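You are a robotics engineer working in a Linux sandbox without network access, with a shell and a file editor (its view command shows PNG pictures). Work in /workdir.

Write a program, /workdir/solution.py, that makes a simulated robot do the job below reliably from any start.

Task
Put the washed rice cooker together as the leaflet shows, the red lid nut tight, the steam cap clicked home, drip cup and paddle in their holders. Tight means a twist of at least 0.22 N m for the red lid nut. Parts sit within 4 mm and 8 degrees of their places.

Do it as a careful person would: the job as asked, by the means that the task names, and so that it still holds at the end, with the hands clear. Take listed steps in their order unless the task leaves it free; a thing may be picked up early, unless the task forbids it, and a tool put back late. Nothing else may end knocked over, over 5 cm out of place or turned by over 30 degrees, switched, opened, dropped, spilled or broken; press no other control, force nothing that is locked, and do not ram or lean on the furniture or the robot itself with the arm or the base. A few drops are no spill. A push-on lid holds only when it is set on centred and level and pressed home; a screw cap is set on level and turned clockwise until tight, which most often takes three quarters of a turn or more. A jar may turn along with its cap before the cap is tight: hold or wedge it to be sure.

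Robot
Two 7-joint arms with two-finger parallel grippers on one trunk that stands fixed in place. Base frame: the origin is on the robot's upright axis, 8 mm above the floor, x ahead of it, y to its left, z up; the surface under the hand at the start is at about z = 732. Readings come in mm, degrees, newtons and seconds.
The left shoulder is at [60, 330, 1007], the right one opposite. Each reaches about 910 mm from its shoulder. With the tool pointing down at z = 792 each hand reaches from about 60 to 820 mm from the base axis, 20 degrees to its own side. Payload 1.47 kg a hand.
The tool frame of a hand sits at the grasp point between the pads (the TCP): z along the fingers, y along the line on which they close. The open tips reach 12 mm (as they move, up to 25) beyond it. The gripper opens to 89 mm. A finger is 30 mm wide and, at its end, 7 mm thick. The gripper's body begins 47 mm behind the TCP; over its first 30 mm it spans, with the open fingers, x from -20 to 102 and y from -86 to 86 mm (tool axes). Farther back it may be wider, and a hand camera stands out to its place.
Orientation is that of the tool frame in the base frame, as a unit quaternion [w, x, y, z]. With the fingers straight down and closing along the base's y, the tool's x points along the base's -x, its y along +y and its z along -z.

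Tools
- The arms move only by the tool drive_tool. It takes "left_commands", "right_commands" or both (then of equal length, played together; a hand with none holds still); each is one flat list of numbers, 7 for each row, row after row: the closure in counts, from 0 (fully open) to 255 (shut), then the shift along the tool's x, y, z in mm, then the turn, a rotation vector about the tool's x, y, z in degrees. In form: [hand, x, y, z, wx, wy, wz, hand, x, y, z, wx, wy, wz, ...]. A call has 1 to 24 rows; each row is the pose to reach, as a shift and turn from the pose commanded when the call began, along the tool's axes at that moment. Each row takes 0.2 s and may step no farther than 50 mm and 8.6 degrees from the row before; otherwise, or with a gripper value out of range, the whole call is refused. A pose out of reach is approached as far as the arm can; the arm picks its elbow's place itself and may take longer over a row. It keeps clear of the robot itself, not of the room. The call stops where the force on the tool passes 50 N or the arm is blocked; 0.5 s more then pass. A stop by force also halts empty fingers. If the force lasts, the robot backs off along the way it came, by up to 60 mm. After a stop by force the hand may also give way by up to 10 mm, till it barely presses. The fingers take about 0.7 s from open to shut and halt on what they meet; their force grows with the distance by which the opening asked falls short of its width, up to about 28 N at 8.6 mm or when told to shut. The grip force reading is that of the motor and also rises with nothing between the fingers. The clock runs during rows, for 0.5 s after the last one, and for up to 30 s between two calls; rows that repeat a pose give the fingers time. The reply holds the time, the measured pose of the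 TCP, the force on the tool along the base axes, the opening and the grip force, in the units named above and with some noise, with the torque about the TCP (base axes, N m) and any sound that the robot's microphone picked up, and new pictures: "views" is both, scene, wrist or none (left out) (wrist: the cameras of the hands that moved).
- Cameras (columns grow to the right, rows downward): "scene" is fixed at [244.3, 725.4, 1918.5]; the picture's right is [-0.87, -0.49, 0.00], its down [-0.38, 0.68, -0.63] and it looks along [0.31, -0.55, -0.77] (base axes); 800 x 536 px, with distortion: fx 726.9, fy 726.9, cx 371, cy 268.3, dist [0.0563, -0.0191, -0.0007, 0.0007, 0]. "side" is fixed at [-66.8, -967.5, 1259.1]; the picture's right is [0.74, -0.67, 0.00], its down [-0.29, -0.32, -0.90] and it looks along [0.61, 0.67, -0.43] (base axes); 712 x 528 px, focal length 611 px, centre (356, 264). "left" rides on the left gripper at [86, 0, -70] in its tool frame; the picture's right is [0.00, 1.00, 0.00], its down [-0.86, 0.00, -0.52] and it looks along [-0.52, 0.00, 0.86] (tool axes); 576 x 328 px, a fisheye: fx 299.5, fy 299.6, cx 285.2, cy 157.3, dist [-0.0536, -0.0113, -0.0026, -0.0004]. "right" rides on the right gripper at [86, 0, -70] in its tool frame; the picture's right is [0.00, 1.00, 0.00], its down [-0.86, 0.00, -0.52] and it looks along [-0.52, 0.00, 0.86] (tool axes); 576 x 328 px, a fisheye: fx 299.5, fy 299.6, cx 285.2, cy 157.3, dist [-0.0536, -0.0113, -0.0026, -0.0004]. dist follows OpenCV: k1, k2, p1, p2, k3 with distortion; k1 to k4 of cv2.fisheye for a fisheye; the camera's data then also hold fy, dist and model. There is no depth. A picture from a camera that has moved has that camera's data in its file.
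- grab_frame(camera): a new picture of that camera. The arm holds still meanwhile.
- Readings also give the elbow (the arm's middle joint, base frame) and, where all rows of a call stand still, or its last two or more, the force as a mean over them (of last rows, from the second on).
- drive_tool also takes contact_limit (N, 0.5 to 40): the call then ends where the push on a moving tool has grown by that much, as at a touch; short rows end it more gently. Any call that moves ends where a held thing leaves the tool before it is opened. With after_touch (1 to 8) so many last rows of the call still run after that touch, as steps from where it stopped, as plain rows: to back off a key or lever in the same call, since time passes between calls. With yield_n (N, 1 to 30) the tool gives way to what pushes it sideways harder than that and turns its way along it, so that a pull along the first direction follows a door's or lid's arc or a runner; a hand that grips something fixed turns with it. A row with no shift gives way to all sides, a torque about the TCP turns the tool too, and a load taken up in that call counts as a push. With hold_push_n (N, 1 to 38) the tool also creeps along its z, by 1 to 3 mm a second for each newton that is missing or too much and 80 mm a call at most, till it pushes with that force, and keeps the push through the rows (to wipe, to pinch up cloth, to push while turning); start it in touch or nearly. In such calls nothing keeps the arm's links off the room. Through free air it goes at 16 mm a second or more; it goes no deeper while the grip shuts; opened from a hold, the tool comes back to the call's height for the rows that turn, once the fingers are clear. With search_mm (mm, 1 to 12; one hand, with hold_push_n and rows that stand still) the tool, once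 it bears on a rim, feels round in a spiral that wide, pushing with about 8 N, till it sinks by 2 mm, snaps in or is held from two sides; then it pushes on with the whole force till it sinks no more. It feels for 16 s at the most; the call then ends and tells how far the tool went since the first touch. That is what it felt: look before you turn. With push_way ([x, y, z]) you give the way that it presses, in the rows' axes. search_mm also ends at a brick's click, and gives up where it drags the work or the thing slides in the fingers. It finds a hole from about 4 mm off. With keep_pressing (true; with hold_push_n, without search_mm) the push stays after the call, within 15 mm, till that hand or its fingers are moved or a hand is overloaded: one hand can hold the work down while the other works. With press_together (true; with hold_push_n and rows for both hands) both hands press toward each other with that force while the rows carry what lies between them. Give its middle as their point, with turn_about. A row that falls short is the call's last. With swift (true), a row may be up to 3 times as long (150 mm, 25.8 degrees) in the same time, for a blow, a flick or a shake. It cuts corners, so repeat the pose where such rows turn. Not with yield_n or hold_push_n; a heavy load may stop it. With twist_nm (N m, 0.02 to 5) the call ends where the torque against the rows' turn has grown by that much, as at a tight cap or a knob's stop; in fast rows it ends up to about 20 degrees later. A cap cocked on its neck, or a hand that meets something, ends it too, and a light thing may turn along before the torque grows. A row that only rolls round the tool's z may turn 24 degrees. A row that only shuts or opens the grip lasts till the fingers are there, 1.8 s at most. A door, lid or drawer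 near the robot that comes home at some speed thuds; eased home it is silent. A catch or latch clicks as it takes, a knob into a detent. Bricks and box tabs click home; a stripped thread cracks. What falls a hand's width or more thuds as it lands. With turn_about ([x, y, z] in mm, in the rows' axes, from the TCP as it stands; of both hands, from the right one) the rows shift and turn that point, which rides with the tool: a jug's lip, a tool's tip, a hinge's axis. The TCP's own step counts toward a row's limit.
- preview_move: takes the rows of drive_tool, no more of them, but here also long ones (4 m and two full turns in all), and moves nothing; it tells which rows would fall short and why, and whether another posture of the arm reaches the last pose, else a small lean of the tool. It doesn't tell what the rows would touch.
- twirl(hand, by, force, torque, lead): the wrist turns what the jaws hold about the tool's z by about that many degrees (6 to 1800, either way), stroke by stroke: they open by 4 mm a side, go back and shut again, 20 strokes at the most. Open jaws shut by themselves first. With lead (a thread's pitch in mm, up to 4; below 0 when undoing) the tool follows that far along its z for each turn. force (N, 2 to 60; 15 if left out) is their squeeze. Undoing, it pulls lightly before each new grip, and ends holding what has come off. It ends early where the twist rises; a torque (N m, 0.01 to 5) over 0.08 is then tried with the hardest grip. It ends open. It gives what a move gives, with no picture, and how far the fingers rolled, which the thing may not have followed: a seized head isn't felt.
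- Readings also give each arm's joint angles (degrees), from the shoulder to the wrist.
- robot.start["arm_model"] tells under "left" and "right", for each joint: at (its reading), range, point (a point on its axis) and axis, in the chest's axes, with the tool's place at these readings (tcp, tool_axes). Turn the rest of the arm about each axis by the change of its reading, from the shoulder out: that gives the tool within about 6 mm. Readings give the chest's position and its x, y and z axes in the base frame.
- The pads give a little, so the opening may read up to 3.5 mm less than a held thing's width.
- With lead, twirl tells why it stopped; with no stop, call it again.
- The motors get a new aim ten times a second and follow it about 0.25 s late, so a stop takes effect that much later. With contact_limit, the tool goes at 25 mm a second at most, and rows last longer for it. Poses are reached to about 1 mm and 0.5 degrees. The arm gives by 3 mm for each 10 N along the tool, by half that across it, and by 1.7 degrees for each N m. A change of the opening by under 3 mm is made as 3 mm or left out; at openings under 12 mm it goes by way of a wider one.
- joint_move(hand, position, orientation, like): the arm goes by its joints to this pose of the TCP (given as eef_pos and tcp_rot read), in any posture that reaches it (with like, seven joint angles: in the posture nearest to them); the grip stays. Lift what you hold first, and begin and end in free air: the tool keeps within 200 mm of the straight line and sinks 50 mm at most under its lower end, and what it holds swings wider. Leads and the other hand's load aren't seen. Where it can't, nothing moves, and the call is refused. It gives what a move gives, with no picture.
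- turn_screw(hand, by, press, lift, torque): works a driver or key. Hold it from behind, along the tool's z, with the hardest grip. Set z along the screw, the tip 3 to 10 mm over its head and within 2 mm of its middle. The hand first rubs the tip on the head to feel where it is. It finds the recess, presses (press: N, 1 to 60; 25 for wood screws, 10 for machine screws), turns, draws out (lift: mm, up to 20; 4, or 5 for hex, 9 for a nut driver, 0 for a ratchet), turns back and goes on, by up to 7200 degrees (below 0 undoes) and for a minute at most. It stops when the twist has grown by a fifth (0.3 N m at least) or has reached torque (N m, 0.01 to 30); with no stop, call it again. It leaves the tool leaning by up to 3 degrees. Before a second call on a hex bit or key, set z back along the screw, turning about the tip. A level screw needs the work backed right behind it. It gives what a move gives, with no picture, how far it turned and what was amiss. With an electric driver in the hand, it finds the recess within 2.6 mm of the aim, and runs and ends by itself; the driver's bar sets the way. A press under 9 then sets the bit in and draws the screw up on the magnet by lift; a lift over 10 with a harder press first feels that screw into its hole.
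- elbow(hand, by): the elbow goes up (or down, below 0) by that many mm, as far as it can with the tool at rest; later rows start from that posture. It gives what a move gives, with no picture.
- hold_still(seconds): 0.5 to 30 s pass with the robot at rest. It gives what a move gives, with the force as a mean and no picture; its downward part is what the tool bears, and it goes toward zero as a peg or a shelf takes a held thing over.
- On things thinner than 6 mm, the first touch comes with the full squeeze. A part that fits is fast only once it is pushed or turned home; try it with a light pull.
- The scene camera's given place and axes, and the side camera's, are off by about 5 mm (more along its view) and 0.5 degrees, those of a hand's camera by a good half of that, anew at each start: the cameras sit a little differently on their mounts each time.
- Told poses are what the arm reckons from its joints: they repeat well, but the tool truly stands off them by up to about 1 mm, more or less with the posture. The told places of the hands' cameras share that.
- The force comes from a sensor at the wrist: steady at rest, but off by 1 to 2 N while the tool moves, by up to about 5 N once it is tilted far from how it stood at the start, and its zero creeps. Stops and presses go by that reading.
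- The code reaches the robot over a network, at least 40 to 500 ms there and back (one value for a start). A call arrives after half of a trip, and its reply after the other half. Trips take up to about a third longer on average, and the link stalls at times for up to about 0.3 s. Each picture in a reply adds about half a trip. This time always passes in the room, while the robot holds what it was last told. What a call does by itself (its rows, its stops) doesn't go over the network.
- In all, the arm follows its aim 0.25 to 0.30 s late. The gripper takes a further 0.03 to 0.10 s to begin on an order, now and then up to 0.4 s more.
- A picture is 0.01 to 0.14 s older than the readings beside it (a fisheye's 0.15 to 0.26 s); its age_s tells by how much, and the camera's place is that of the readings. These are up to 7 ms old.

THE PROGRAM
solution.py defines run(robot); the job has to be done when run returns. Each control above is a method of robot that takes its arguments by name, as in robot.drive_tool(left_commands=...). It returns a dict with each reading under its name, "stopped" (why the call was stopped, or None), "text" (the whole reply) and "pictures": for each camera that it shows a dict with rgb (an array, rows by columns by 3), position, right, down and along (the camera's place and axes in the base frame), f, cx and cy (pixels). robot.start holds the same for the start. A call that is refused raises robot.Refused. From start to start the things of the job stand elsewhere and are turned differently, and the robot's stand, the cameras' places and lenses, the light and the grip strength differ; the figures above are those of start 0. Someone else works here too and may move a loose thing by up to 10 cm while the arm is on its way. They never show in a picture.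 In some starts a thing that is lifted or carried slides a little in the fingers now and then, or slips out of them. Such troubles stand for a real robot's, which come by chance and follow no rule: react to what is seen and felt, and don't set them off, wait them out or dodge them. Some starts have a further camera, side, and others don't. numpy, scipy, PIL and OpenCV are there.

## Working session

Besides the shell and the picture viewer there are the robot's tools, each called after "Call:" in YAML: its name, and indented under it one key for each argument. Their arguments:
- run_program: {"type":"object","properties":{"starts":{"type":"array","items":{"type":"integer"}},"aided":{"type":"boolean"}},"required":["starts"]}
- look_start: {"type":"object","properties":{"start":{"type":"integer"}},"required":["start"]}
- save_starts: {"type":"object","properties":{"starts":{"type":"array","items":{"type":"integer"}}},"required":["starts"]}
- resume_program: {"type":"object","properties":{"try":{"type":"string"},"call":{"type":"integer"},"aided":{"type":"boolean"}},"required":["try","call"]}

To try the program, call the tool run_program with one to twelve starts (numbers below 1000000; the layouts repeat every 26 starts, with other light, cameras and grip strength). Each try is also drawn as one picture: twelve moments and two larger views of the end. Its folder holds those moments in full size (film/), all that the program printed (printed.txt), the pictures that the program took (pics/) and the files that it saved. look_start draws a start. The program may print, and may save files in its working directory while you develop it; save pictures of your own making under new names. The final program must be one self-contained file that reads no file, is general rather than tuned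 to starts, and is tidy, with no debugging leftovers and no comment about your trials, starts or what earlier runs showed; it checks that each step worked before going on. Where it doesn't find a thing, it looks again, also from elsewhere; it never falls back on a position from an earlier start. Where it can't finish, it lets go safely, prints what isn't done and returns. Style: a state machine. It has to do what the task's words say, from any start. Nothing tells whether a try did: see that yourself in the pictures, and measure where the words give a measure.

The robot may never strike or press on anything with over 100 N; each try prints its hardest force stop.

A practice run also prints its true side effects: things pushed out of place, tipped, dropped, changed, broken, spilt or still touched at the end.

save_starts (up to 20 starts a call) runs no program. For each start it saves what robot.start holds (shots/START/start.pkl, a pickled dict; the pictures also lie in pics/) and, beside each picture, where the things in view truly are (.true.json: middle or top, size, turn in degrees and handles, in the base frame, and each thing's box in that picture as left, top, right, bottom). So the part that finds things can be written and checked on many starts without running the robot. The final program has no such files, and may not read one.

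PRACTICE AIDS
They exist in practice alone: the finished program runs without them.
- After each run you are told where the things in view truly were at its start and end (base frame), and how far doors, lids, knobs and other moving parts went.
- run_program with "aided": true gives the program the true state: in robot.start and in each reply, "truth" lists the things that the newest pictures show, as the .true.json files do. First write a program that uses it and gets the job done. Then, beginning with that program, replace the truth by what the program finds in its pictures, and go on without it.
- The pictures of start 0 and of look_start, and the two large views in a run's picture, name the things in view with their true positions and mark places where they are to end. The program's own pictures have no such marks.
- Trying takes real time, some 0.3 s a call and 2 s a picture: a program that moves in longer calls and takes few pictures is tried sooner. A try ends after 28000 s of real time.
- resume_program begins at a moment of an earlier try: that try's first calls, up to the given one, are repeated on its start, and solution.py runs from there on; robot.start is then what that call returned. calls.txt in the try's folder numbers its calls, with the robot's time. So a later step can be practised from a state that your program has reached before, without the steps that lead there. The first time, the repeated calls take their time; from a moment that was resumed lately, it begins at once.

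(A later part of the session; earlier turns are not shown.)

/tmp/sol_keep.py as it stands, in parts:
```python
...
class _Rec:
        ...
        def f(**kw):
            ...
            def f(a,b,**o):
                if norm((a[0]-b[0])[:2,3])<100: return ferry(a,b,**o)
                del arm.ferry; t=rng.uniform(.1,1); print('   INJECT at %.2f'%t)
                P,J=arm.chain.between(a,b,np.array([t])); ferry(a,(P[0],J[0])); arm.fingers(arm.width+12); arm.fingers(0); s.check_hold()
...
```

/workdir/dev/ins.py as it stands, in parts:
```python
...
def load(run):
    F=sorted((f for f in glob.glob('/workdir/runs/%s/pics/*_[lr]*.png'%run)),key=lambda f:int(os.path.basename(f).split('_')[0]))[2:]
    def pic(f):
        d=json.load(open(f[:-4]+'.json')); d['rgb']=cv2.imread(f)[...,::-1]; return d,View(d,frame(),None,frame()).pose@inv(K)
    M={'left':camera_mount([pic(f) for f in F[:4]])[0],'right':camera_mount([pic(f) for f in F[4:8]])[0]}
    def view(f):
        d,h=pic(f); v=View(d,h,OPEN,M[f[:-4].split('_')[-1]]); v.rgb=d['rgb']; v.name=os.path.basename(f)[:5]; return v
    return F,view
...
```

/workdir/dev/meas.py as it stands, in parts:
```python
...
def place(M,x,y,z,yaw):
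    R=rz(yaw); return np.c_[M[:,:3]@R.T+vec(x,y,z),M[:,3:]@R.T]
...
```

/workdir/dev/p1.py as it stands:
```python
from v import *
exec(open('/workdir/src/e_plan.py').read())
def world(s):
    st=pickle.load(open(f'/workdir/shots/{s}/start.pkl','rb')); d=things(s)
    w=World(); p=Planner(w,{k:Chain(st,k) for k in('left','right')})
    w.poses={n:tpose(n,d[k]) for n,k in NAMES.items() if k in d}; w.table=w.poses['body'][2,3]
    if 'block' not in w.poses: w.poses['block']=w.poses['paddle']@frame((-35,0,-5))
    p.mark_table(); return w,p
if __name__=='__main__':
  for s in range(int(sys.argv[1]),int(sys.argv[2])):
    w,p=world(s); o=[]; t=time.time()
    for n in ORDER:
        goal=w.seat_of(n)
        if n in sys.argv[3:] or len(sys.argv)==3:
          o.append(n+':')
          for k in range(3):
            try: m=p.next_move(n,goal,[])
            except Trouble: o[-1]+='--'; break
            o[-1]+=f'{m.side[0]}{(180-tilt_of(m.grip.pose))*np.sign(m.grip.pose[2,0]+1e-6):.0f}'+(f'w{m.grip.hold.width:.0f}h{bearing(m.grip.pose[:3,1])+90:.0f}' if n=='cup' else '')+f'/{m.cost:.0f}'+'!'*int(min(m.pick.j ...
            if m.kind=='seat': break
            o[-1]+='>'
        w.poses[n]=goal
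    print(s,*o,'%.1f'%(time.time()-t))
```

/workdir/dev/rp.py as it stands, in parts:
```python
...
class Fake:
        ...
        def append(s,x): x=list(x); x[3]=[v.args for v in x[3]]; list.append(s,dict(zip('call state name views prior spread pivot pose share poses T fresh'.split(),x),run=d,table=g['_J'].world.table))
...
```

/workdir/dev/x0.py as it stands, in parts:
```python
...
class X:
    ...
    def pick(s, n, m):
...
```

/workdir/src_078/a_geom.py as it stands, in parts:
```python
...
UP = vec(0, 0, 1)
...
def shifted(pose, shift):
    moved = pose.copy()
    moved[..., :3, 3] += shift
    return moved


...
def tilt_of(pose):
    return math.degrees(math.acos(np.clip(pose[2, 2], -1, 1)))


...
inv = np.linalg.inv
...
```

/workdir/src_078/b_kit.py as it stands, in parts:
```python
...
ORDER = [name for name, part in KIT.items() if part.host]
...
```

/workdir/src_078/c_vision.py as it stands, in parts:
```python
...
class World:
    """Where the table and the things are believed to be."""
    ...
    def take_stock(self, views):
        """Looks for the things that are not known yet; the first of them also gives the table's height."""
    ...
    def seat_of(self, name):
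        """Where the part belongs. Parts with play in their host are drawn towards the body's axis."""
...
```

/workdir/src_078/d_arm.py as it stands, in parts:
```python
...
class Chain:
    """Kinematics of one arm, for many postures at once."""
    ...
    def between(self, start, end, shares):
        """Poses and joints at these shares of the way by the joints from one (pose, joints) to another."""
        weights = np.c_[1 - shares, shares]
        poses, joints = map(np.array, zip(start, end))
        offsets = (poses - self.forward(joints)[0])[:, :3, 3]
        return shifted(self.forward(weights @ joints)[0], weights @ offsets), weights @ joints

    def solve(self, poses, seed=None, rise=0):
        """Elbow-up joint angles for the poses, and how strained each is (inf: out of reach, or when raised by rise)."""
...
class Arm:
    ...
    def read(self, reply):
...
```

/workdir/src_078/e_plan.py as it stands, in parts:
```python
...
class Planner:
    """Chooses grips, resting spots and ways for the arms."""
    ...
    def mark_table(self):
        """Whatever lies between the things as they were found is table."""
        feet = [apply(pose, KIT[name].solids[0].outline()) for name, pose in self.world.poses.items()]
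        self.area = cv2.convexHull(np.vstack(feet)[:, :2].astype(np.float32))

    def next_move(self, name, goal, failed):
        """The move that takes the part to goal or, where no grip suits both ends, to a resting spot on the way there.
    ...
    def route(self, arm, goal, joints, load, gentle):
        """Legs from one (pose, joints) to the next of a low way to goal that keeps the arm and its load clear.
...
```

Call:
run_program:
  starts: [221,222,223,224,225,226,227,228,229,230]

```text
start 221: the program ran to its end; ended at 922 s after 575 calls; force stops 0; side effects: none; picture: runs/078_start221/film.png
truly, at the start (base frame, mm): rice cooker body middle [654.0, -176.0, 814.0], turned -86.0 degrees; inner pot middle [823.0, 131.0, 796.0], turned -87.0 degrees; steaming insert middle [530.0, 61.0, 771.0], turned -84.0 degrees; grey sealing gasket middle [514.0, -461.0, 747.0], turned -76.0 degrees; steel pressure plate middle [850.0, -426.0, 766.0], turned -82.0 degrees; cream lid shell middle [594.0, -683.0, 760.0], turned -93.0 degrees; pressure weight middle [607.0, 198.0, 753.0], turned -71.0 degrees; red float pin middle [555.0, 364.0, 760.0], turned -116.0 degrees; drip cup middle [797.0, -623.0, 764.0], turned -110.0 degrees; rice paddle middle [610.0, 309.0, 827.0], turned -116.0 degrees; red lid nut middle [403.0, 35.0, 751.0], turned -68.0 degrees; black steam cap middle [540.0, 321.0, 762.0], turned -116.0 degrees; draining block middle [580.0, 324.0, 761.0], turned -116.0 degrees
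truly, at the end (base frame, mm): rice cooker body middle [654.0, -176.0, 814.0], turned -86.0 degrees; inner pot middle [662.0, -176.0, 831.0], turned -87.0 degrees; steaming insert middle [662.0, -178.0, 810.0], turned -97.0 degrees; grey sealing gasket middle [662.0, -177.0, 870.0], turned -42.0 degrees; steel pressure plate middle [671.0, -177.0, 897.0], turned -86.0 degrees; cream lid shell middle [661.0, -177.0, 900.0], turned -87.0 degrees; pressure weight middle [714.0, -175.0, 921.0], turned -105.0 degrees; red float pin middle [670.0, -125.0, 899.0], turned -87.0 degrees; drip cup middle [653.0, -50.0, 814.0], turned 94.0 degrees; rice paddle middle [673.0, -307.0, 852.0], turned 8.0 degrees; red lid nut middle [662.0, -178.0, 915.0], turned -101.0 degrees; black steam cap middle [676.0, -229.0, 905.0], turned 153.0 degrees; draining block middle [580.0, 324.0, 761.0], turned -116.0 degrees
The inner pot is in place.
The steaming insert is in place.
The sealing gasket is in place.
The pressure plate is in place.
The lid shell is in place.
The red lid nut is in place.
The steam cap is in place.
The float pin is in place.
Trouble: the fingers did not close on the pressure weight
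The pressure weight is in place.
Trouble: the left arm was stopped on its way: stopped in row 11 (left hand): the held thing left the tool; the commanded pose is now the measured one
The rice paddle is in place.
The drip cup is in place.

start 222: the program ran to its end; ended at 919 s after 562 calls; force stops 0; side effects: none; picture: runs/078_start222/film.png
truly, at the start (base frame, mm): rice cooker body middle [662.0, -36.0, 820.0], turned -81.0 degrees; inner pot middle [907.0, 183.0, 802.0], turned -58.0 degrees; steaming insert middle [606.0, 210.0, 777.0], turned -82.0 degrees; grey sealing gasket middle [674.0, -295.0, 753.0], turned -84.0 degrees; steel pressure plate middle [898.0, -284.0, 772.0], turned -86.0 degrees; cream lid shell middle [677.0, -503.0, 766.0], turned -79.0 degrees; pressure weight middle [690.0, 324.0, 759.0], turned -98.0 degrees; red float pin middle [589.0, 468.0, 766.0], turned -102.0 degrees; drip cup middle [924.0, -428.0, 770.0], turned -45.0 degrees; rice paddle middle [656.0, 428.0, 833.0], turned -102.0 degrees; red lid nut middle [443.0, 175.0, 757.0], turned -49.0 degrees; black steam cap middle [585.0, 423.0, 768.0], turned -102.0 degrees; draining block middle [624.0, 435.0, 767.0], turned -102.0 degrees
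truly, at the end (base frame, mm): rice cooker body middle [662.0, -36.0, 820.0], turned -81.0 degrees; inner pot middle [672.0, -37.0, 837.0], turned -82.0 degrees; steaming insert middle [672.0, -38.0, 816.0], turned -104.0 degrees; grey sealing gasket middle [672.0, -37.0, 876.0], turned -108.0 degrees; steel pressure plate middle [681.0, -35.0, 903.0], turned -82.0 degrees; cream lid shell middle [671.0, -37.0, 906.0], turned -82.0 degrees; pressure weight middle [723.0, -29.0, 927.0], turned -165.0 degrees; red float pin middle [676.0, 17.0, 905.0], turned -158.0 degrees; drip cup middle [653.0, 89.0, 820.0], turned 98.0 degrees; rice paddle middle [691.0, -166.0, 858.0], turned 13.0 degrees; red lid nut middle [672.0, -37.0, 921.0], turned -95.0 degrees; black steam cap middle [690.0, -87.0, 911.0], turned -85.0 degrees; draining block middle [624.0, 435.0, 767.0], turned -102.0 degrees
The inner pot is in place.
The steaming insert is in place.
The sealing gasket is in place.
The pressure plate is in place.
The lid shell is in place.
The red lid nut is in place.
The steam cap is in place.
The float pin is in place.
The pressure weight is in place.
The rice paddle is in place.
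The drip cup is in place.

start 223: the program ran to its end; ended at 1015 s after 540 calls; force stops 0; side effects: none; picture: runs/078_start223/film.png
truly, at the start (base frame, mm): rice cooker body middle [641.0, 22.0, 808.0], turned -82.0 degrees; inner pot middle [924.0, 248.0, 789.0], turned -76.0 degrees; steaming insert middle [661.0, 261.0, 764.0], turned -83.0 degrees; grey sealing gasket middle [651.0, -249.0, 740.0], turned -68.0 degrees; steel pressure plate middle [887.0, -204.0, 760.0], turned -77.0 degrees; cream lid shell middle [707.0, -472.0, 753.0], turned -84.0 degrees; pressure weight middle [593.0, 389.0, 746.0], turned -93.0 degrees; red float pin middle [554.0, 494.0, 753.0], turned -61.0 degrees; drip cup middle [934.0, -373.0, 757.0], turned -59.0 degrees; rice paddle middle [631.0, 507.0, 821.0], turned -61.0 degrees; red lid nut middle [535.0, 310.0, 745.0], turned -98.0 degrees; black steam cap middle [580.0, 457.0, 756.0], turned -61.0 degrees; draining block middle [601.0, 491.0, 754.0], turned -61.0 degrees
truly, at the end (base frame, mm): rice cooker body middle [641.0, 22.0, 808.0], turned -82.0 degrees; inner pot middle [652.0, 20.0, 824.0], turned -83.0 degrees; steaming insert middle [652.0, 19.0, 803.0], turned -105.0 degrees; grey sealing gasket middle [651.0, 20.0, 863.0], turned -31.0 degrees; steel pressure plate middle [659.0, 22.0, 891.0], turned -82.0 degrees; cream lid shell middle [650.0, 21.0, 893.0], turned -82.0 degrees; pressure weight middle [702.0, 28.0, 914.0], turned -86.0 degrees; red float pin middle [654.0, 73.0, 892.0], turned -143.0 degrees; drip cup middle [633.0, 147.0, 807.0], turned 98.0 degrees; rice paddle middle [669.0, -109.0, 846.0], turned 11.0 degrees; red lid nut middle [650.0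, 21.0, 909.0], turned -84.0 degrees; black steam cap middle [669.0, -29.0, 898.0], turned -83.0 degrees; draining block middle [601.0, 491.0, 754.0], turned -61.0 degrees
The inner pot is in place.
The steaming insert is in place.
The sealing gasket is in place.
The pressure plate is in place.
The lid shell is in place.
The red lid nut is in place.
The steam cap is in place.
The float pin is in place.
The pressure weight is in place.
The rice paddle is in place.
The drip cup is in place.

start 224: the program ran to its end; ended at 826 s after 485 calls; force stops 0; side effects: none; picture: runs/078_start224/film.png
truly, at the start (base frame, mm): rice cooker body middle [681.0, -118.0, 807.0], turned -87.0 degrees; inner pot middle [806.0, 179.0, 788.0], turned -78.0 degrees; steaming insert middle [518.0, 111.0, 763.0], turned -87.0 degrees; grey sealing gasket middle [583.0, -404.0, 739.0], turned -87.0 degrees; steel pressure plate middle [839.0, -360.0, 759.0], turned -87.0 degrees; cream lid shell middle [657.0, -618.0, 752.0], turned -94.0 degrees; pressure weight middle [660.0, 234.0, 745.0], turned -118.0 degrees; red float pin middle [543.0, 411.0, 752.0], turned -95.0 degrees; drip cup middle [887.0, -493.0, 756.0], turned -109.0 degrees; rice paddle middle [614.0, 380.0, 820.0], turned -95.0 degrees; red lid nut middle [439.0, 246.0, 744.0], turned -65.0 degrees; black steam cap middle [544.0, 365.0, 755.0], turned -95.0 degrees; draining block middle [581.0, 382.0, 753.0], turned -95.0 degrees
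truly, at the end (base frame, mm): rice cooker body middle [681.0, -118.0, 807.0], turned -87.0 degrees; inner pot middle [690.0, -119.0, 823.0], turned -87.0 degrees; steaming insert middle [689.0, -120.0, 802.0], turned -100.0 degrees; grey sealing gasket middle [690.0, -119.0, 862.0], turned -55.0 degrees; steel pressure plate middle [700.0, -119.0, 890.0], turned -88.0 degrees; cream lid shell middle [691.0, -119.0, 892.0], turned -88.0 degrees; pressure weight middle [743.0, -117.0, 913.0], turned -147.0 degrees; red float pin middle [701.0, -67.0, 891.0], turned -58.0 degrees; drip cup middle [684.0, 6.0, 806.0], turned -87.0 degrees; rice paddle middle [695.0, -251.0, 845.0], turned 6.0 degrees; red lid nut middle [690.0, -119.0, 908.0], turned -119.0 degrees; black steam cap middle [704.0, -171.0, 897.0], turned 107.0 degrees; draining block middle [580.0, 383.0, 753.0], turned -95.0 degrees
The inner pot is in place.
The steaming insert is in place.
The sealing gasket is in place.
The pressure plate is in place.
The lid shell is in place.
The red lid nut is in place.
The steam cap is in place.
The float pin is in place.
The pressure weight is in place.
The rice paddle is in place.
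The drip cup is in place.

start 225: the program ran to its end; ended at 1065 s after 676 calls; force stops 0; side effects: none; picture: runs/078_start225/film.png
truly, at the start (base frame, mm): rice cooker body middle [646.0, -34.0, 813.0], turned -88.0 degrees; inner pot middle [924.0, 218.0, 794.0], turned -63.0 degrees; steaming insert middle [648.0, 226.0, 769.0], turned -83.0 degrees; grey sealing gasket middle [554.0, -314.0, 745.0], turned -86.0 degrees; steel pressure plate middle [864.0, -274.0, 765.0], turned -86.0 degrees; cream lid shell middle [676.0, -526.0, 758.0], turned -61.0 degrees; pressure weight middle [509.0, 226.0, 752.0], turned -103.0 degrees; red float pin middle [489.0, 430.0, 758.0], turned -50.0 degrees; drip cup middle [878.0, -400.0, 762.0], turned -89.0 degrees; rice paddle middle [561.0, 458.0, 826.0], turned -50.0 degrees; red lid nut middle [500.0, 295.0, 750.0], turned -88.0 degrees; black steam cap middle [522.0, 399.0, 761.0], turned -50.0 degrees
truly, at the end (base frame, mm): rice cooker body middle [646.0, -34.0, 813.0], turned -88.0 degrees; inner pot middle [654.0, -36.0, 829.0], turned -89.0 degrees; steaming insert middle [654.0, -36.0, 808.0], turned -96.0 degrees; grey sealing gasket middle [654.0, -36.0, 868.0], turned -55.0 degrees; steel pressure plate middle [664.0, -36.0, 896.0], turned -88.0 degrees; cream lid shell middle [653.0, -36.0, 898.0], turned -88.0 degrees; pressure weight middle [706.0, -34.0, 920.0], turned -116.0 degrees; red float pin middle [664.0, 16.0, 897.0], turned -43.0 degrees; drip cup middle [986.0, -327.0, 762.0], turned 3.0 degrees; rice paddle middle [658.0, -167.0, 851.0], turned 5.0 degrees; red lid nut middle [654.0, -36.0, 914.0], turned -124.0 degrees; black steam cap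 middle [667.0, -88.0, 903.0], turned 166.0 degrees; draining block middle [535.0, 437.0, 759.0], turned -50.0 degrees
The inner pot is in place.
Trouble: the left arm was stopped on its way: stopped in row 5 (left hand): the held thing left the tool; the commanded pose is now the measured one
Trouble: the fingers did not close on the steaming insert
The steaming insert is in place.
The sealing gasket is in place.
The pressure plate is in place.
The lid shell is in place.
The red lid nut is in place.
The steam cap is in place.
The float pin is in place.
The pressure weight is in place.
The rice paddle is in place.
Trouble: the right arm was stopped on its way: stopped in row 8 (right hand): the held thing left the tool; the commanded pose is now the measured one
Trouble: no grip found for the drip cup
Trouble: no grip found for the drip cup
Trouble: no grip found for the drip cup
Trouble: no grip found for the drip cup
Trouble: no grip found for the drip cup
Trouble: no grip found for the drip cup
Trouble: no grip found for the drip cup
Not done: drip cup

start 226: the program ran to its end; ended at 977 s after 592 calls; force stops 0; side effects: none; picture: runs/078_start226/film.png
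truly, at the start (base frame, mm): rice cooker body middle [651.0, -186.0, 822.0], turned -98.0 degrees; inner pot middle [850.0, 88.0, 803.0], turned -95.0 degrees; steaming insert middle [560.0, 68.0, 778.0], turned -93.0 degrees; grey sealing gasket middle [553.0, -438.0, 754.0], turned -92.0 degrees; steel pressure plate middle [798.0, -460.0, 774.0], turned -96.0 degrees; cream lid shell middle [560.0, -658.0, 767.0], turned -100.0 degrees; pressure weight middle [677.0, 95.0, 761.0], turned -101.0 degrees; red float pin middle [592.0, 356.0, 767.0], turned -110.0 degrees; drip cup middle [820.0, -603.0, 771.0], turned -90.0 degrees; rice paddle middle [652.0, 307.0, 835.0], turned -110.0 degrees; red lid nut middle [724.0, 148.0, 759.0], turned -97.0 degrees; black steam cap middle [581.0, 312.0, 770.0], turned -110.0 degrees
truly, at the end (base frame, mm): rice cooker body middle [651.0, -186.0, 822.0], turned -98.0 degrees; inner pot middle [661.0, -188.0, 838.0], turned -100.0 degrees; steaming insert middle [660.0, -187.0, 817.0], turned -118.0 degrees; grey sealing gasket middle [661.0, -189.0, 877.0], turned -60.0 degrees; steel pressure plate middle [669.0, -190.0, 905.0], turned -100.0 degrees; cream lid shell middle [660.0, -188.0, 907.0], turned -100.0 degrees; pressure weight middle [712.0, -197.0, 929.0], turned -126.0 degrees; red float pin middle [681.0, -138.0, 906.0], turned -85.0 degrees; drip cup middle [677.0, -63.0, 821.0], turned -98.0 degrees; rice paddle middle [641.0, -318.0, 860.0], turned 175.0 degrees; red lid nut middle [660.0, -189.0, 923.0], turned 148.0 degrees; black steam cap middle [663.0, -241.0, 912.0], turned -97.0 degrees; draining block middle [620.0, 319.0, 768.0], turned -110.0 degrees
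The inner pot is in place.
The steaming insert is in place.
Trouble: the right arm was stopped on its way: stopped in row 11 (right hand): the held thing left the tool; the commanded pose is now the measured one
The sealing gasket is in place.
The pressure plate is in place.
The lid shell is in place.
The red lid nut is in place.
The steam cap is in place.
The float pin is in place.
The pressure weight is in place.
Trouble: the left arm was stopped on its way: stopped in row 11 (left hand): the held thing left the tool; the commanded pose is now the measured one
The rice paddle is in place.
The drip cup is in place.

start 227: the program ran to its end; ended at 1089 s after 569 calls; force stops 0; side effects: none; picture: runs/078_start227/film.png
truly, at the start (base frame, mm): rice cooker body middle [726.0, -207.0, 824.0], turned -101.0 degrees; inner pot middle [887.0, 74.0, 806.0], turned -84.0 degrees; steaming insert middle [658.0, 47.0, 781.0], turned -87.0 degrees; grey sealing gasket middle [578.0, -445.0, 757.0], turned -102.0 degrees; steel pressure plate middle [811.0, -477.0, 776.0], turned -100.0 degrees; cream lid shell middle [599.0, -671.0, 770.0], turned -106.0 degrees; pressure weight middle [703.0, 209.0, 763.0], turned -125.0 degrees; red float pin middle [675.0, 329.0, 770.0], turned -101.0 degrees; drip cup middle [859.0, -625.0, 774.0], turned -94.0 degrees; rice paddle middle [743.0, 290.0, 837.0], turned -101.0 degrees; red lid nut middle [551.0, 178.0, 762.0], turned -75.0 degrees; black steam cap middle [672.0, 284.0, 773.0], turned -101.0 degrees
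truly, at the end (base frame, mm): rice cooker body middle [726.0, -207.0, 824.0], turned -101.0 degrees; inner pot middle [733.0, -209.0, 841.0], turned -101.0 degrees; steaming insert middle [733.0, -210.0, 820.0], turned -113.0 degrees; grey sealing gasket middle [733.0, -210.0, 880.0], turned -39.0 degrees; steel pressure plate middle [743.0, -212.0, 907.0], turned -102.0 degrees; cream lid shell middle [733.0, -210.0, 910.0], turned -102.0 degrees; pressure weight middle [785.0, -220.0, 931.0], turned 163.0 degrees; red float pin middle [754.0, -161.0, 909.0], turned -5.0 degrees; drip cup middle [757.0, -86.0, 824.0], turned 79.0 degrees; rice paddle middle [711.0, -340.0, 862.0], turned -7.0 degrees; red lid nut middle [733.0, -210.0, 926.0], turned -128.0 degrees; black steam cap middle [734.0, -263.0, 915.0], turned -67.0 degrees
The inner pot is in place.
The steaming insert is in place.
The sealing gasket is in place.
The pressure plate is in place.
The lid shell is in place.
The red lid nut is in place.
The steam cap is in place.
Trouble: the left arm was stopped on its way: stopped in row 11 (left hand): the held thing left the tool; the commanded pose is now the measured one
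The float pin is in place.
The pressure weight is in place.
The rice paddle is in place.
The drip cup is in place.

start 228: the program ran to its end; ended at 924 s after 490 calls; force stops 0; side effects: none; picture: runs/078_start228/film.png
truly, at the start (base frame, mm): rice cooker body middle [680.0, -120.0, 815.0], turned -91.0 degrees; inner pot middle [869.0, 183.0, 796.0], turned -69.0 degrees; steaming insert middle [642.0, 117.0, 771.0], turned -95.0 degrees; grey sealing gasket middle [603.0, -386.0, 747.0], turned -98.0 degrees; steel pressure plate middle [821.0, -375.0, 767.0], turned -86.0 degrees; cream lid shell middle [581.0, -589.0, 760.0], turned -92.0 degrees; pressure weight middle [717.0, 257.0, 754.0], turned -75.0 degrees; red float pin middle [586.0, 401.0, 760.0], turned -104.0 degrees; drip cup middle [759.0, -550.0, 764.0], turned -127.0 degrees; rice paddle middle [651.0, 359.0, 828.0], turned -104.0 degrees; red lid nut middle [448.0, 126.0, 752.0], turned -65.0 degrees; black steam cap middle [580.0, 357.0, 763.0], turned -104.0 degrees
truly, at the end (base frame, mm): rice cooker body middle [680.0, -120.0, 815.0], turned -91.0 degrees; inner pot middle [691.0, -122.0, 831.0], turned -93.0 degrees; steaming insert middle [690.0, -123.0, 810.0], turned -113.0 degrees; grey sealing gasket middle [690.0, -122.0, 870.0], turned -55.0 degrees; steel pressure plate middle [699.0, -123.0, 898.0], turned -92.0 degrees; cream lid shell middle [690.0, -122.0, 900.0], turned -91.0 degrees; pressure weight middle [742.0, -123.0, 922.0], turned 164.0 degrees; red float pin middle [703.0, -71.0, 899.0], turned -76.0 degrees; drip cup middle [693.0, 5.0, 814.0], turned -91.0 degrees; rice paddle middle [684.0, -253.0, 853.0], turned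 3.0 degrees; red lid nut middle [689.0, -123.0, 916.0], turned -132.0 degrees; black steam cap middle [701.0, -174.0, 905.0], turned -77.0 degrees; draining block middle [619.0, 367.0, 761.0], turned -104.0 degrees
The inner pot is in place.
The steaming insert is in place.
The sealing gasket is in place.
The pressure plate is in place.
The lid shell is in place.
The red lid nut is in place.
The steam cap is in place.
The float pin is in place.
The pressure weight is in place.
The rice paddle is in place.
The drip cup is in place.

start 229: the program ran to its end; ended at 849 s after 496 calls; force stops 0; side effects: none; picture: runs/078_start229/film.png
truly, at the start (base frame, mm): rice cooker body middle [704.0, -122.0, 807.0], turned -92.0 degrees; inner pot middle [888.0, 137.0, 788.0], turned -95.0 degrees; steaming insert middle [586.0, 123.0, 763.0], turned -99.0 degrees; grey sealing gasket middle [606.0, -386.0, 739.0], turned -92.0 degrees; steel pressure plate middle [843.0, -382.0, 759.0], turned -96.0 degrees; cream lid shell middle [598.0, -623.0, 752.0], turned -83.0 degrees; pressure weight middle [708.0, 241.0, 746.0], turned -111.0 degrees; red float pin middle [621.0, 412.0, 752.0], turned -90.0 degrees; drip cup middle [779.0, -560.0, 756.0], turned -73.0 degrees; rice paddle middle [694.0, 387.0, 820.0], turned -90.0 degrees; red lid nut middle [581.0, 242.0, 744.0], turned -108.0 degrees; black steam cap middle [626.0, 367.0, 755.0], turned -90.0 degrees; draining block middle [661.0, 387.0, 753.0], turned -90.0 degrees
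truly, at the end (base frame, mm): rice cooker body middle [704.0, -122.0, 807.0], turned -92.0 degrees; inner pot middle [714.0, -124.0, 823.0], turned -93.0 degrees; steaming insert middle [713.0, -124.0, 802.0], turned -130.0 degrees; grey sealing gasket middle [714.0, -124.0, 862.0], turned -35.0 degrees; steel pressure plate middle [723.0, -126.0, 890.0], turned -92.0 degrees; cream lid shell middle [714.0, -126.0, 892.0], turned -92.0 degrees; pressure weight middle [767.0, -127.0, 914.0], turned 143.0 degrees; red float pin middle [727.0, -74.0, 891.0], turned 163.0 degrees; drip cup middle [717.0, 4.0, 806.0], turned 88.0 degrees; rice paddle middle [708.0, -255.0, 845.0], turned 2.0 degrees; red lid nut middle [714.0, -125.0, 908.0], turned -148.0 degrees; black steam cap middle [724.0, -178.0, 897.0], turned 118.0 degrees; draining block middle [661.0, 387.0, 753.0], turned -90.0 degrees
The inner pot is in place.
The steaming insert is in place.
The sealing gasket is in place.
The pressure plate is in place.
The lid shell is in place.
The red lid nut is in place.
The steam cap is in place.
The float pin is in place.
The pressure weight is in place.
The rice paddle is in place.
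The drip cup is in place.

start 230: the program ran to its end; ended at 928 s after 536 calls; force stops 0; side effects: none; picture: runs/078_start230/film.png
truly, at the start (base frame, mm): rice cooker body middle [664.0, -145.0, 823.0], turned -94.0 degrees; inner pot middle [865.0, 158.0, 804.0], turned -104.0 degrees; steaming insert middle [657.0, 91.0, 779.0], turned -98.0 degrees; grey sealing gasket middle [573.0, -397.0, 755.0], turned -95.0 degrees; steel pressure plate middle [842.0, -428.0, 775.0], turned -94.0 degrees; cream lid shell middle [571.0, -631.0, 768.0], turned -118.0 degrees; pressure weight middle [667.0, 220.0, 761.0], turned -69.0 degrees; red float pin middle [626.0, 384.0, 768.0], turned -111.0 degrees; drip cup middle [795.0, -585.0, 772.0], turned -99.0 degrees; rice paddle middle [686.0, 334.0, 836.0], turned -111.0 degrees; red lid nut middle [533.0, 208.0, 760.0], turned -87.0 degrees; black steam cap middle [615.0, 340.0, 771.0], turned -111.0 degrees; draining block middle [655.0, 346.0, 769.0], turned -111.0 degrees
truly, at the end (base frame, mm): rice cooker body middle [664.0, -145.0, 823.0], turned -94.0 degrees; inner pot middle [673.0, -146.0, 839.0], turned -94.0 degrees; steaming insert middle [674.0, -147.0, 818.0], turned -117.0 degrees; grey sealing gasket middle [673.0, -147.0, 878.0], turned -69.0 degrees; steel pressure plate middle [683.0, -149.0, 906.0], turned -94.0 degrees; cream lid shell middle [673.0, -147.0, 908.0], turned -94.0 degrees; pressure weight middle [726.0, -151.0, 929.0], turned -102.0 degrees; red float pin middle [690.0, -96.0, 907.0], turned -109.0 degrees; drip cup middle [681.0, -21.0, 822.0], turned -94.0 degrees; rice paddle middle [663.0, -278.0, 861.0], turned 0.0 degrees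; red lid nut middle [673.0, -148.0, 924.0], turned -130.0 degrees; black steam cap middle [682.0, -200.0, 913.0], turned -79.0 degrees; draining block middle [655.0, 346.0, 769.0], turned -110.0 degrees
The inner pot is in place.
The steaming insert is in place.
The sealing gasket is in place.
The pressure plate is in place.
The lid shell is in place.
The red lid nut is in place.
The steam cap is in place.
The float pin is in place.
The pressure weight is in place.
The rice paddle is in place.
The drip cup is in place.
```

```bash
cd /workdir/dev; python off.py <<E
221 654 -176 -86 662 -176 662 -178 662 -177 671 -177 661 -177 714 -175 670 -125 653 -50 673 -307 662 -178 676 -229
222 662 -36 -81 672 -37 672 -38 672 -37 681 -35 671 -37 723 -29 676 17 653 89 691 -166 672 -37 690 -87
223 641 22 -82 652 20 652 19 651 20 659 22 650 21 702 28 654 73 633 147 669 -109 650 21 669 -29
224 681 -118 -87 690 -119 689 -120 690 -119 700 -119 691 -119 743 -117 701 -67 684 6 695 -251 690 -119 704 -171
226 651 -186 -98 661 -188 660 -187 661 -189 669 -190 660 -188 712 -197 681 -138 677 -63 641 -318 660 -189 663 -241
227 726 -207 -101 733 -209 733 -210 733 -210 743 -212 733 -210 785 -220 754 -161 757 -86 711 -340 733 -210 734 -263
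228 680 -120 -91 691 -122 690 -123 690 -122 699 -123 690 -122 742 -123 703 -71 693 5 684 -253 689 -123 701 -174
229 704 -122 -92 714 -124 713 -124 714 -124 723 -126 714 -126 767 -127 727 -74 717 4 708 -255 714 -125 724 -178
230 664 -145 -94 673 -146 674 -147 673 -147 683 -149 673 -147 726 -151 690 -96 681 -21 663 -278 673 -148 682 -200
E
cd ..; cmp solution.py runs/078_start225/solution.py && echo same; ls runs/078_start225/pics | grep png | awk -F_ '$1>470' | tr '\n' ' '; sed -n '1,/^class Arm/p' src/d_arm.py
```

```text
221 pot 2.0 insert 0.7 gasket 1.1 plate 1.2 lid 1.9 weight 0.9 pin 1.0 cup 0.8 paddle 1.4 nut 0.7 cap 2.3
222 pot 1.2 insert 1.5 gasket 1.2 plate 1.1 lid 0.3 weight 0.9 pin 1.7 cup 2.3 paddle 0.5 nut 1.2 cap 0.9
223 pot 2.3 insert 2.8 gasket 1.4 plate 0.2 lid 0.4 weight 0.7 pin 1.0 cup 1.1 paddle 1.5 nut 0.4 cap 0.2
224 pot 1.1 insert 0.6 gasket 1.1 plate 1.1 lid 1.7 weight 1.5 pin 2.2 cup 2.1 paddle 1.8 nut 1.1 cap 0.5
226 pot 2.5 insert 2.8 gasket 2.0 plate 1.1 lid 1.9 weight 1.4 pin 3.4 cup 0.2 paddle 0.4 nut 1.1 cap 2.0
227 pot 2.2 insert 1.4 gasket 1.4 plate 0.9 lid 1.4 weight 1.0 pin 2.1 cup 1.4 paddle 2.3 nut 1.4 cap 2.2
228 pot 2.6 insert 1.6 gasket 1.7 plate 1.1 lid 1.7 weight 1.6 pin 1.6 cup 2.3 paddle 2.2 nut 0.6 cap 1.7
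229 pot 1.8 insert 1.0 gasket 1.8 plate 1.4 lid 2.0 weight 2.7 pin 1.1 cup 0.9 paddle 0.3 nut 1.6 cap 1.6
230 pot 2.2 insert 2.0 gasket 1.3 plate 1.2 lid 1.3 weight 2.0 pin 2.3 cup 0.6 paddle 0.3 nut 0.7 cap 1.6
mean pot [1.2 1. ] insert [0.6 0.1] gasket [1.1 0.9] plate [0.9 0.3] lid [0.6 0.9] weight [1.4 0.1] pin [1.6 0.4] cup [ 0.1 -0.6] paddle [-0.  -0.4] nut [0.6 0.1] cap [-0.3  0.4]
same
480_right.png 484_right.png 491_left.png 516_right.png 532_right.png 535_right.png 560_right.png 566_right.png 570_right.png 576_right.png 580_right.png 595_right.png 599_right.png 603_right.png 606_right.png 609_right.png 612_right.png 617_right.png 620_right.png 623_right.png 626_right.png 629_right.png 632_right.png 636_right.png 639_right.png 642_right.png 646_right.png 649_right.png 652_right.png 656_right.png 659_right.png 662_right.png 665_right.png 668_right.png 671_right.png 676_right.png 679_right.png 682_right.png 685_right.png 688_right.png 691_right.png 695_right.png 698_right.png 701_right.png 704_right.png 707_right.png 711_right.png 715_right.png 718_right.png 721_right.png 724_right.png 727_right.png 730_right.png # ---------------------------------------------------------------- the arms

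OPEN = 88.8
CAMERA_AT = vec(86, 0, -70)
CAMERA_ALONG = vec(-.52, 0, .86)
PAD = vec(0, 0, 15)
STRAIGHT_WRIST = 10


def tip_reach(opening):
    """How far the fingertips stand beyond the TCP: they swing forward as they close."""
    return math.sqrt(55 ** 2 - (opening / 2 - 9) ** 2) - 30.5


OPEN_FINGERS = [Line([(x, side * y, z) for x, y, z in corners]) for side in (-1, 1) for corners in (
    [(14, 44, 10), (-14, 44, 10), (-14, 44.1, -24)], [(15, 47, 10.75), (15, 55, 10.75)],
    [(15, 52.2, 11), (15, 52.2, -4)])]


def finger_boxes(opening):
    """What the fingers hide from their camera, in the tool frame."""
    tip, pad = tip_reach(opening), opening / 2
    return [Box((-x, x), sorted((side * (pad + inner), side * (pad + outer))), (tip - back, tip - front))
            for side in (-1, 1)
            for x, inner, outer, front, back in
            ((15.5, 0, 10, 0, 40), (17, 3, 16, 22, 60), (19, 8, 25, 42, 75), (19, 8, 50, 60, 80))]


def hand_spheres(opening):
    """The hand as spheres (x, y, z, radius) in the tool frame."""
    tip, pad = tip_reach(opening), opening / 2
    finger = [(x, pad + 4, tip - back, 4) for x in (-12, 0, 12) for back in (3, 14)]
    finger += [(x, pad + 11, tip - back, 4) for x in (-3, 3) for back in (13, 26)]
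    finger += [(x, pad + 6, tip - 28, 6) for x in (-10, 10)]
    finger += [(x, y, z, r) for x in (-10, 10) for y, z, r in
               ((pad + 10, tip - 45, 8), (pad + 24, tip - 60, 10), (pad / 2 + 45, -68, 16))]
    spheres = finger + [(x, -y, z, r) for x, y, z, r in finger]
    spheres += [(0, y, -68, 22) for y in (-24, 0, 24)]
    spheres += [(0, 0, -112, 42), (48, 0, -92, 24), (86, 0, -68, 23), (88, 0, -95, 25), (-38, 0, -148, 36),
                (0, 0, -165, 48), (0, 0, -215, 50), (0, 0, -260, 50)]
    return np.array(spheres, float)


class Chain:
    """Kinematics of one arm, for many postures at once."""

    def __init__(self, start, side):
        model = start['arm_model'][side]
        chest = shifted(frame(), start['chest position'])
        chest[:3, :3] = np.transpose(start['chest axes'])
        self.zero = vec(*model['at'])
        self.low, self.high = np.transpose(model['range'])
        self.points = apply(chest, model['point'])
        self.axes = unit(np.array(model['axis']) @ chest[:3, :3].T)
        self.tool = chest @ frame(model['tcp'], turn_of(np.transpose(model['tool_axes'])))
        self.shoulder = self.points[0]
        self.roll_sense = round(self.axes[6] @ self.tool[:3, 2])

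    def forward(self, joints):
        """Tool poses, and a point and the direction of each joint's axis."""
        pose = np.tile(np.eye(4), (len(joints), 1, 1))
        points, axes = [], []
        for point, axis, angle in zip(self.points, self.axes, (joints - self.zero).T):
            points.append(pose[:, :3, :3] @ point + pose[:, :3, 3])
            axes.append(pose[:, :3, :3] @ axis)
            step = np.tile(np.eye(4), (len(joints), 1, 1))
            step[:, :3, :3] = rotation(angle[:, None] * axis)
            step[:, :3, 3] = point - step[:, :3, :3] @ point
            pose = pose @ step
        return pose @ self.tool, np.stack(points, 1), np.stack(axes, 1)

    def stretch(self, poses):
        """About how far the wrist is from the shoulder in each of the tool's poses."""
        return norm(poses[:, :3, 3] - 247 * poses[:, :3, 2] - self.shoulder)

    def between(self, start, end, shares):
        """Poses and joints at these shares of the way by the joints from one (pose, joints) to another."""
        weights = np.c_[1 - shares, shares]
        poses, joints = map(np.array, zip(start, end))
        offsets = (poses - self.forward(joints)[0])[:, :3, 3]
        return shifted(self.forward(weights @ joints)[0], weights @ offsets), weights @ joints

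    def solve(self, poses, seed=None, rise=0):
        """Elbow-up joint angles for the poses, and how strained each is (inf: out of reach, or when raised by rise)."""
        poses = np.asarray(poses)
        joints = np.zeros((len(poses), 7)) + (vec(0, 10, 0, 90, 0, 60, 0) if seed is None else seed)
        if seed is None:
            joints[:, 0] = self.axes[0, 2] * bearing(poses[:, :3, 3] - 200 * poses[:, :3, 2] - self.shoulder)
        ease = vec(1, 1, .05, 1, 1, 1, 3)
        for _ in range(45):
            now, points, axes = self.forward(joints)
            miss = np.c_[poses[:, :3, 3] - now[:, :3, 3],
                         200 * np.radians(turn_of(poses[:, :3, :3] @ now[:, :3, :3].transpose(0, 2, 1)))]
            if norm(miss).max() < .05:
                break
            slopes = np.concatenate([np.cross(axes, now[:, None, :3, 3] - points), 200 * axes], 2)
            eased = slopes * ease[:, None]
            step = eased @ np.linalg.solve(slopes.transpose(0, 2, 1) @ eased + 50 * np.eye(6), miss[..., None])
            step = np.degrees(step[..., 0])
            step *= np.minimum(1, 15 / (np.abs(step[:, :6]).max(1, keepdims=True) + 1e-9))
            joints += step
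            joints[:, 6] = wrap(joints[:, 6])
            joints[:, :6] = np.clip(joints[:, :6], self.low[:6], self.high[:6])
        reach = np.maximum(norm(points[:, 5] - self.shoulder), norm(points[:, 5] + rise * UP - self.shoulder))
        room = np.minimum(joints - self.low, self.high - joints).min(1)
        strain = (np.maximum(reach - 590, 0) / 35) ** 2 + (np.maximum(300 - reach, 0) / 50) ** 2 \
            + (joints[:, 4] / 90) ** 2 + (joints[:, 6] / 130) ** 2 + (np.maximum(joints[:, 5] - 110, 0) / 30) ** 2 \
            + np.clip((2 * STRAIGHT_WRIST - joints[:, 5]) / STRAIGHT_WRIST, 0, 2.5)
        return joints, np.where((norm(miss) < .5) & (reach < (643 if rise else 647)) & (room > 6), strain, np.inf)


class Arm:
```

View /workdir/runs/078_start225/film.png

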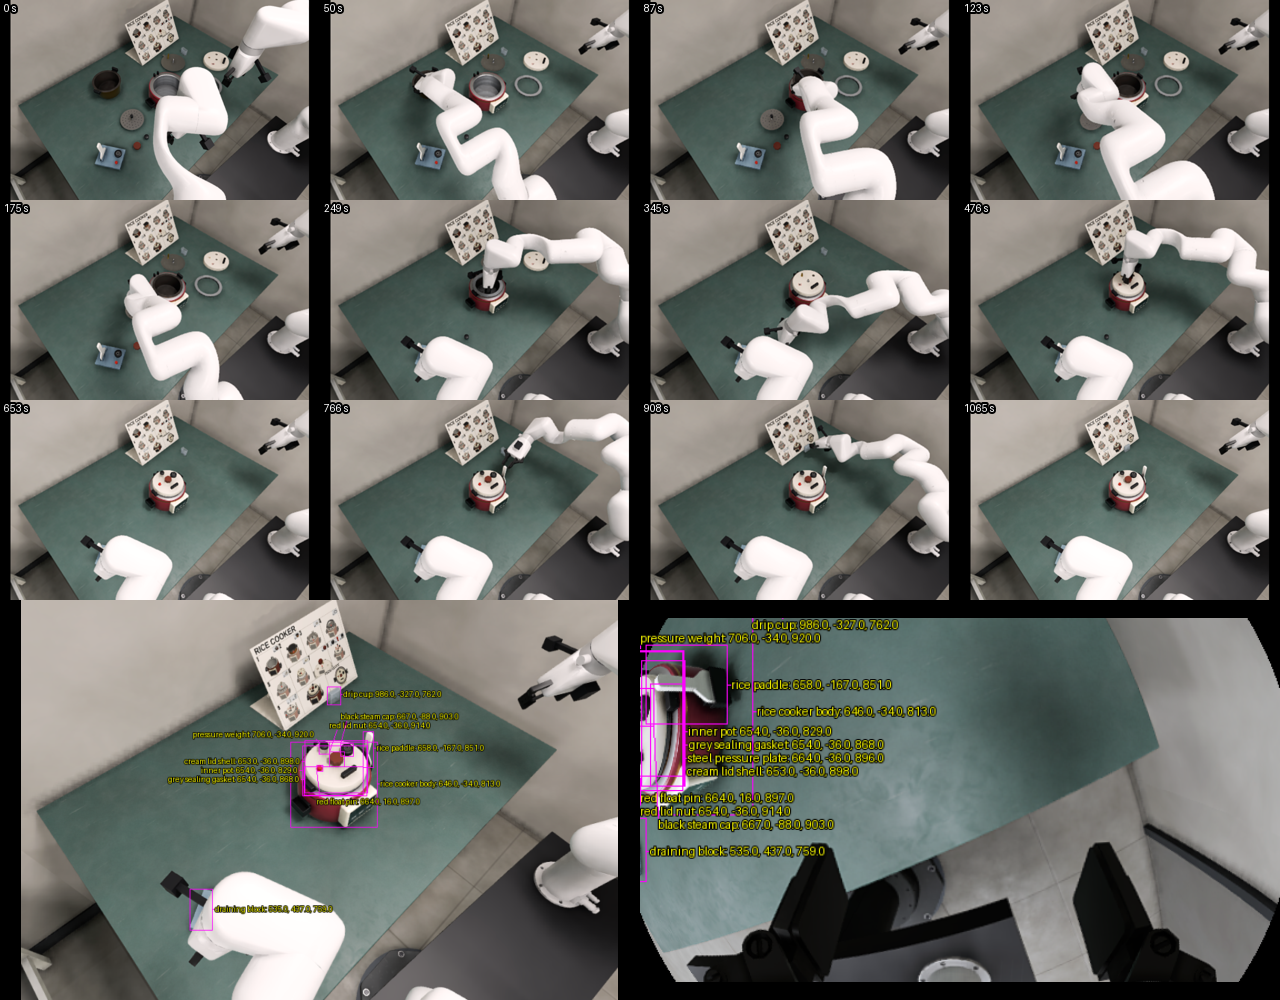

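```bash
cd /workdir/dev; python - <<'E'
import glob,re,collections
L=['inner pot','steaming insert','sealing gasket','pressure plate','lid shell','red lid nut','steam cap','float pin','pressure weight','rice paddle','drip cup']
c=collections.Counter(); f=collections.defaultdict(list); n=0; cups=[]
for p in sorted(glob.glob('/workdir/runs/0[5-7]*_start*/printed.txt')):
    t=open(p,errors='ignore').read()
    if '== survey' in t or not t.strip(): continue
    n+=1; k=0; seen=set()
    for l in t.splitlines():
        if l.endswith('is in place.'): k+=1
        elif ('left the tool' in l or 'slipped out' in l) and k<11 and k not in seen:
            seen.add(k); c[L[k]]+=1
            if k==10: cups.append(p.split('/')[3])
        elif l.startswith('Not done'): f[L[min(k,10)]].append(p.split('/')[3])
print(n,dict(c)); print(dict(f)); print(cups)
E
cat > s225.py <<'E'
from ins import *
class A: pass
for run in sys.argv[1:]:
    F,view=load(run); w=World(); w.take_stock([view(f) for f in F[:8]])
    p=Planner(w,{k:Chain(st,k) for k in('left','right')}); p.mark_table()
    for n in ORDER[:-1]: w.poses[n]=w.seat_of(n)
    m=p.next_move('cup',w.seat_of('cup'),[]); h=m.pick.pose@m.grip.pose
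    print(run,m.side,m.kind,'w',m.grip.hold.width,m.grip.hold.point,'lean %.0f'%(180-tilt_of(h)),'from',m.pick.pose[:2,3].round(),'to',m.put.pose[:2,3].round(),'tool z',h[:3,2])
    a=A(); a.side=m.side; a.chain=p.chains[m.side]; a.aim=shifted(h,50*UP); a.joints=a.chain.solve([a.aim],m.pick.joints)[0][0]; a.width=m.grip.hold.width
    goal=shifted(m.put.pose,m.hover*UP)@m.grip.pose; held=inv(m.grip.pose)
    for s,e in p.route(a,goal,a.chain.solve([goal],m.put.joints)[0][0],('cup',held),True):
        print('    ',*[((q@held)[:3,3]-w.table*UP).round() for q in a.chain.between(s,e,np.linspace(0,1,5))[0]])
E
python s225.py 078_start225 076_start216; awk '$1>=505 && $1<=535' ../runs/078_start225/calls.txt | tr '\n' ';'
```

```text
96 {'lid shell': 4, 'red lid nut': 5, 'sealing gasket': 7, 'pressure weight': 5, 'drip cup': 10, 'rice paddle': 12, 'pressure plate': 3, 'float pin': 5, 'inner pot': 7, 'steaming insert': 4, 'steam cap': 3}
{'red lid nut': ['052_start145'], 'drip cup': ['064_start178', '076_start216', '078_start225'], 'inner pot': ['067_start186'], 'float pin': ['067_start187']}
['052_start150', '057_start154', '063_start162', '063_start164', '063_start171', '064_start178', '067_start184', '075_start210', '076_start216', '078_start225']
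078_start225 right relay w 22 (0, 0, 30) lean 30 from [ 877. -398.] to [520. 240.] tool z [ 0.5  -0.   -0.87]
     [ 877. -398.   50.] [ 874. -398.   85.] [ 871. -398.  120.] [ 868. -398.  155.] [ 865. -397.  190.]
     [ 865. -397.  190.] [ 841. -203.  201.] [770. -26. 211.] [660. 125. 221.] [520. 240. 230.]
     [520. 240. 230.] [520. 240. 180.] [520. 240. 130.] [520. 240.  80.] [520. 240.  30.]
076_start216 right relay w 22 (0, 0, 30) lean 30 from [ 773. -625.] to [560. 120.] tool z [ 0.47  0.17 -0.87]
     [ 773. -625.   50.] [ 770. -624.  100.] [ 767. -623.  150.] [ 765. -622.  200.] [ 762. -621.  250.]
     [ 762. -621.  250.] [ 778. -396.  245.] [ 738. -195.  251.] [658. -26. 269.] [551. 112. 300.]
     [551. 112. 300.] [553. 114. 232.] [556. 116. 165.] [558. 118.  97.] [560. 120.  30.]
505 761.9 s drive_tool;506 762.9 s drive_tool;507 764.5 s drive_tool;508 765.5 s hold_still;509 765.6 s grab_frame;510 767.1 s joint_move;511 768.6 s joint_move;512 770.0 s joint_move;513 771.2 s drive_tool;514 772.3 s hold_still;515 772.4 s grab_frame;516 775.4 s joint_move;517 776.3 s joint_move;518 777.3 s hold_still;519 777.4 s grab_frame;520 778.5 s joint_move;521 781.3 s joint_move;522 784.1 s joint_move;523 785.3 s joint_move;524 786.4 s hold_still;525 786.5 s grab_frame;526 791.3 s joint_move;527 794.9 s joint_move;528 795.9 s hold_still;529 796.0 s grab_frame;530 797.3 s drive_tool;531 799.0 s drive_tool;532 801.5 s drive_tool;533 802.6 s drive_tool;534 803.5 s drive_tool;535 806.6 s drive_tool;
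```

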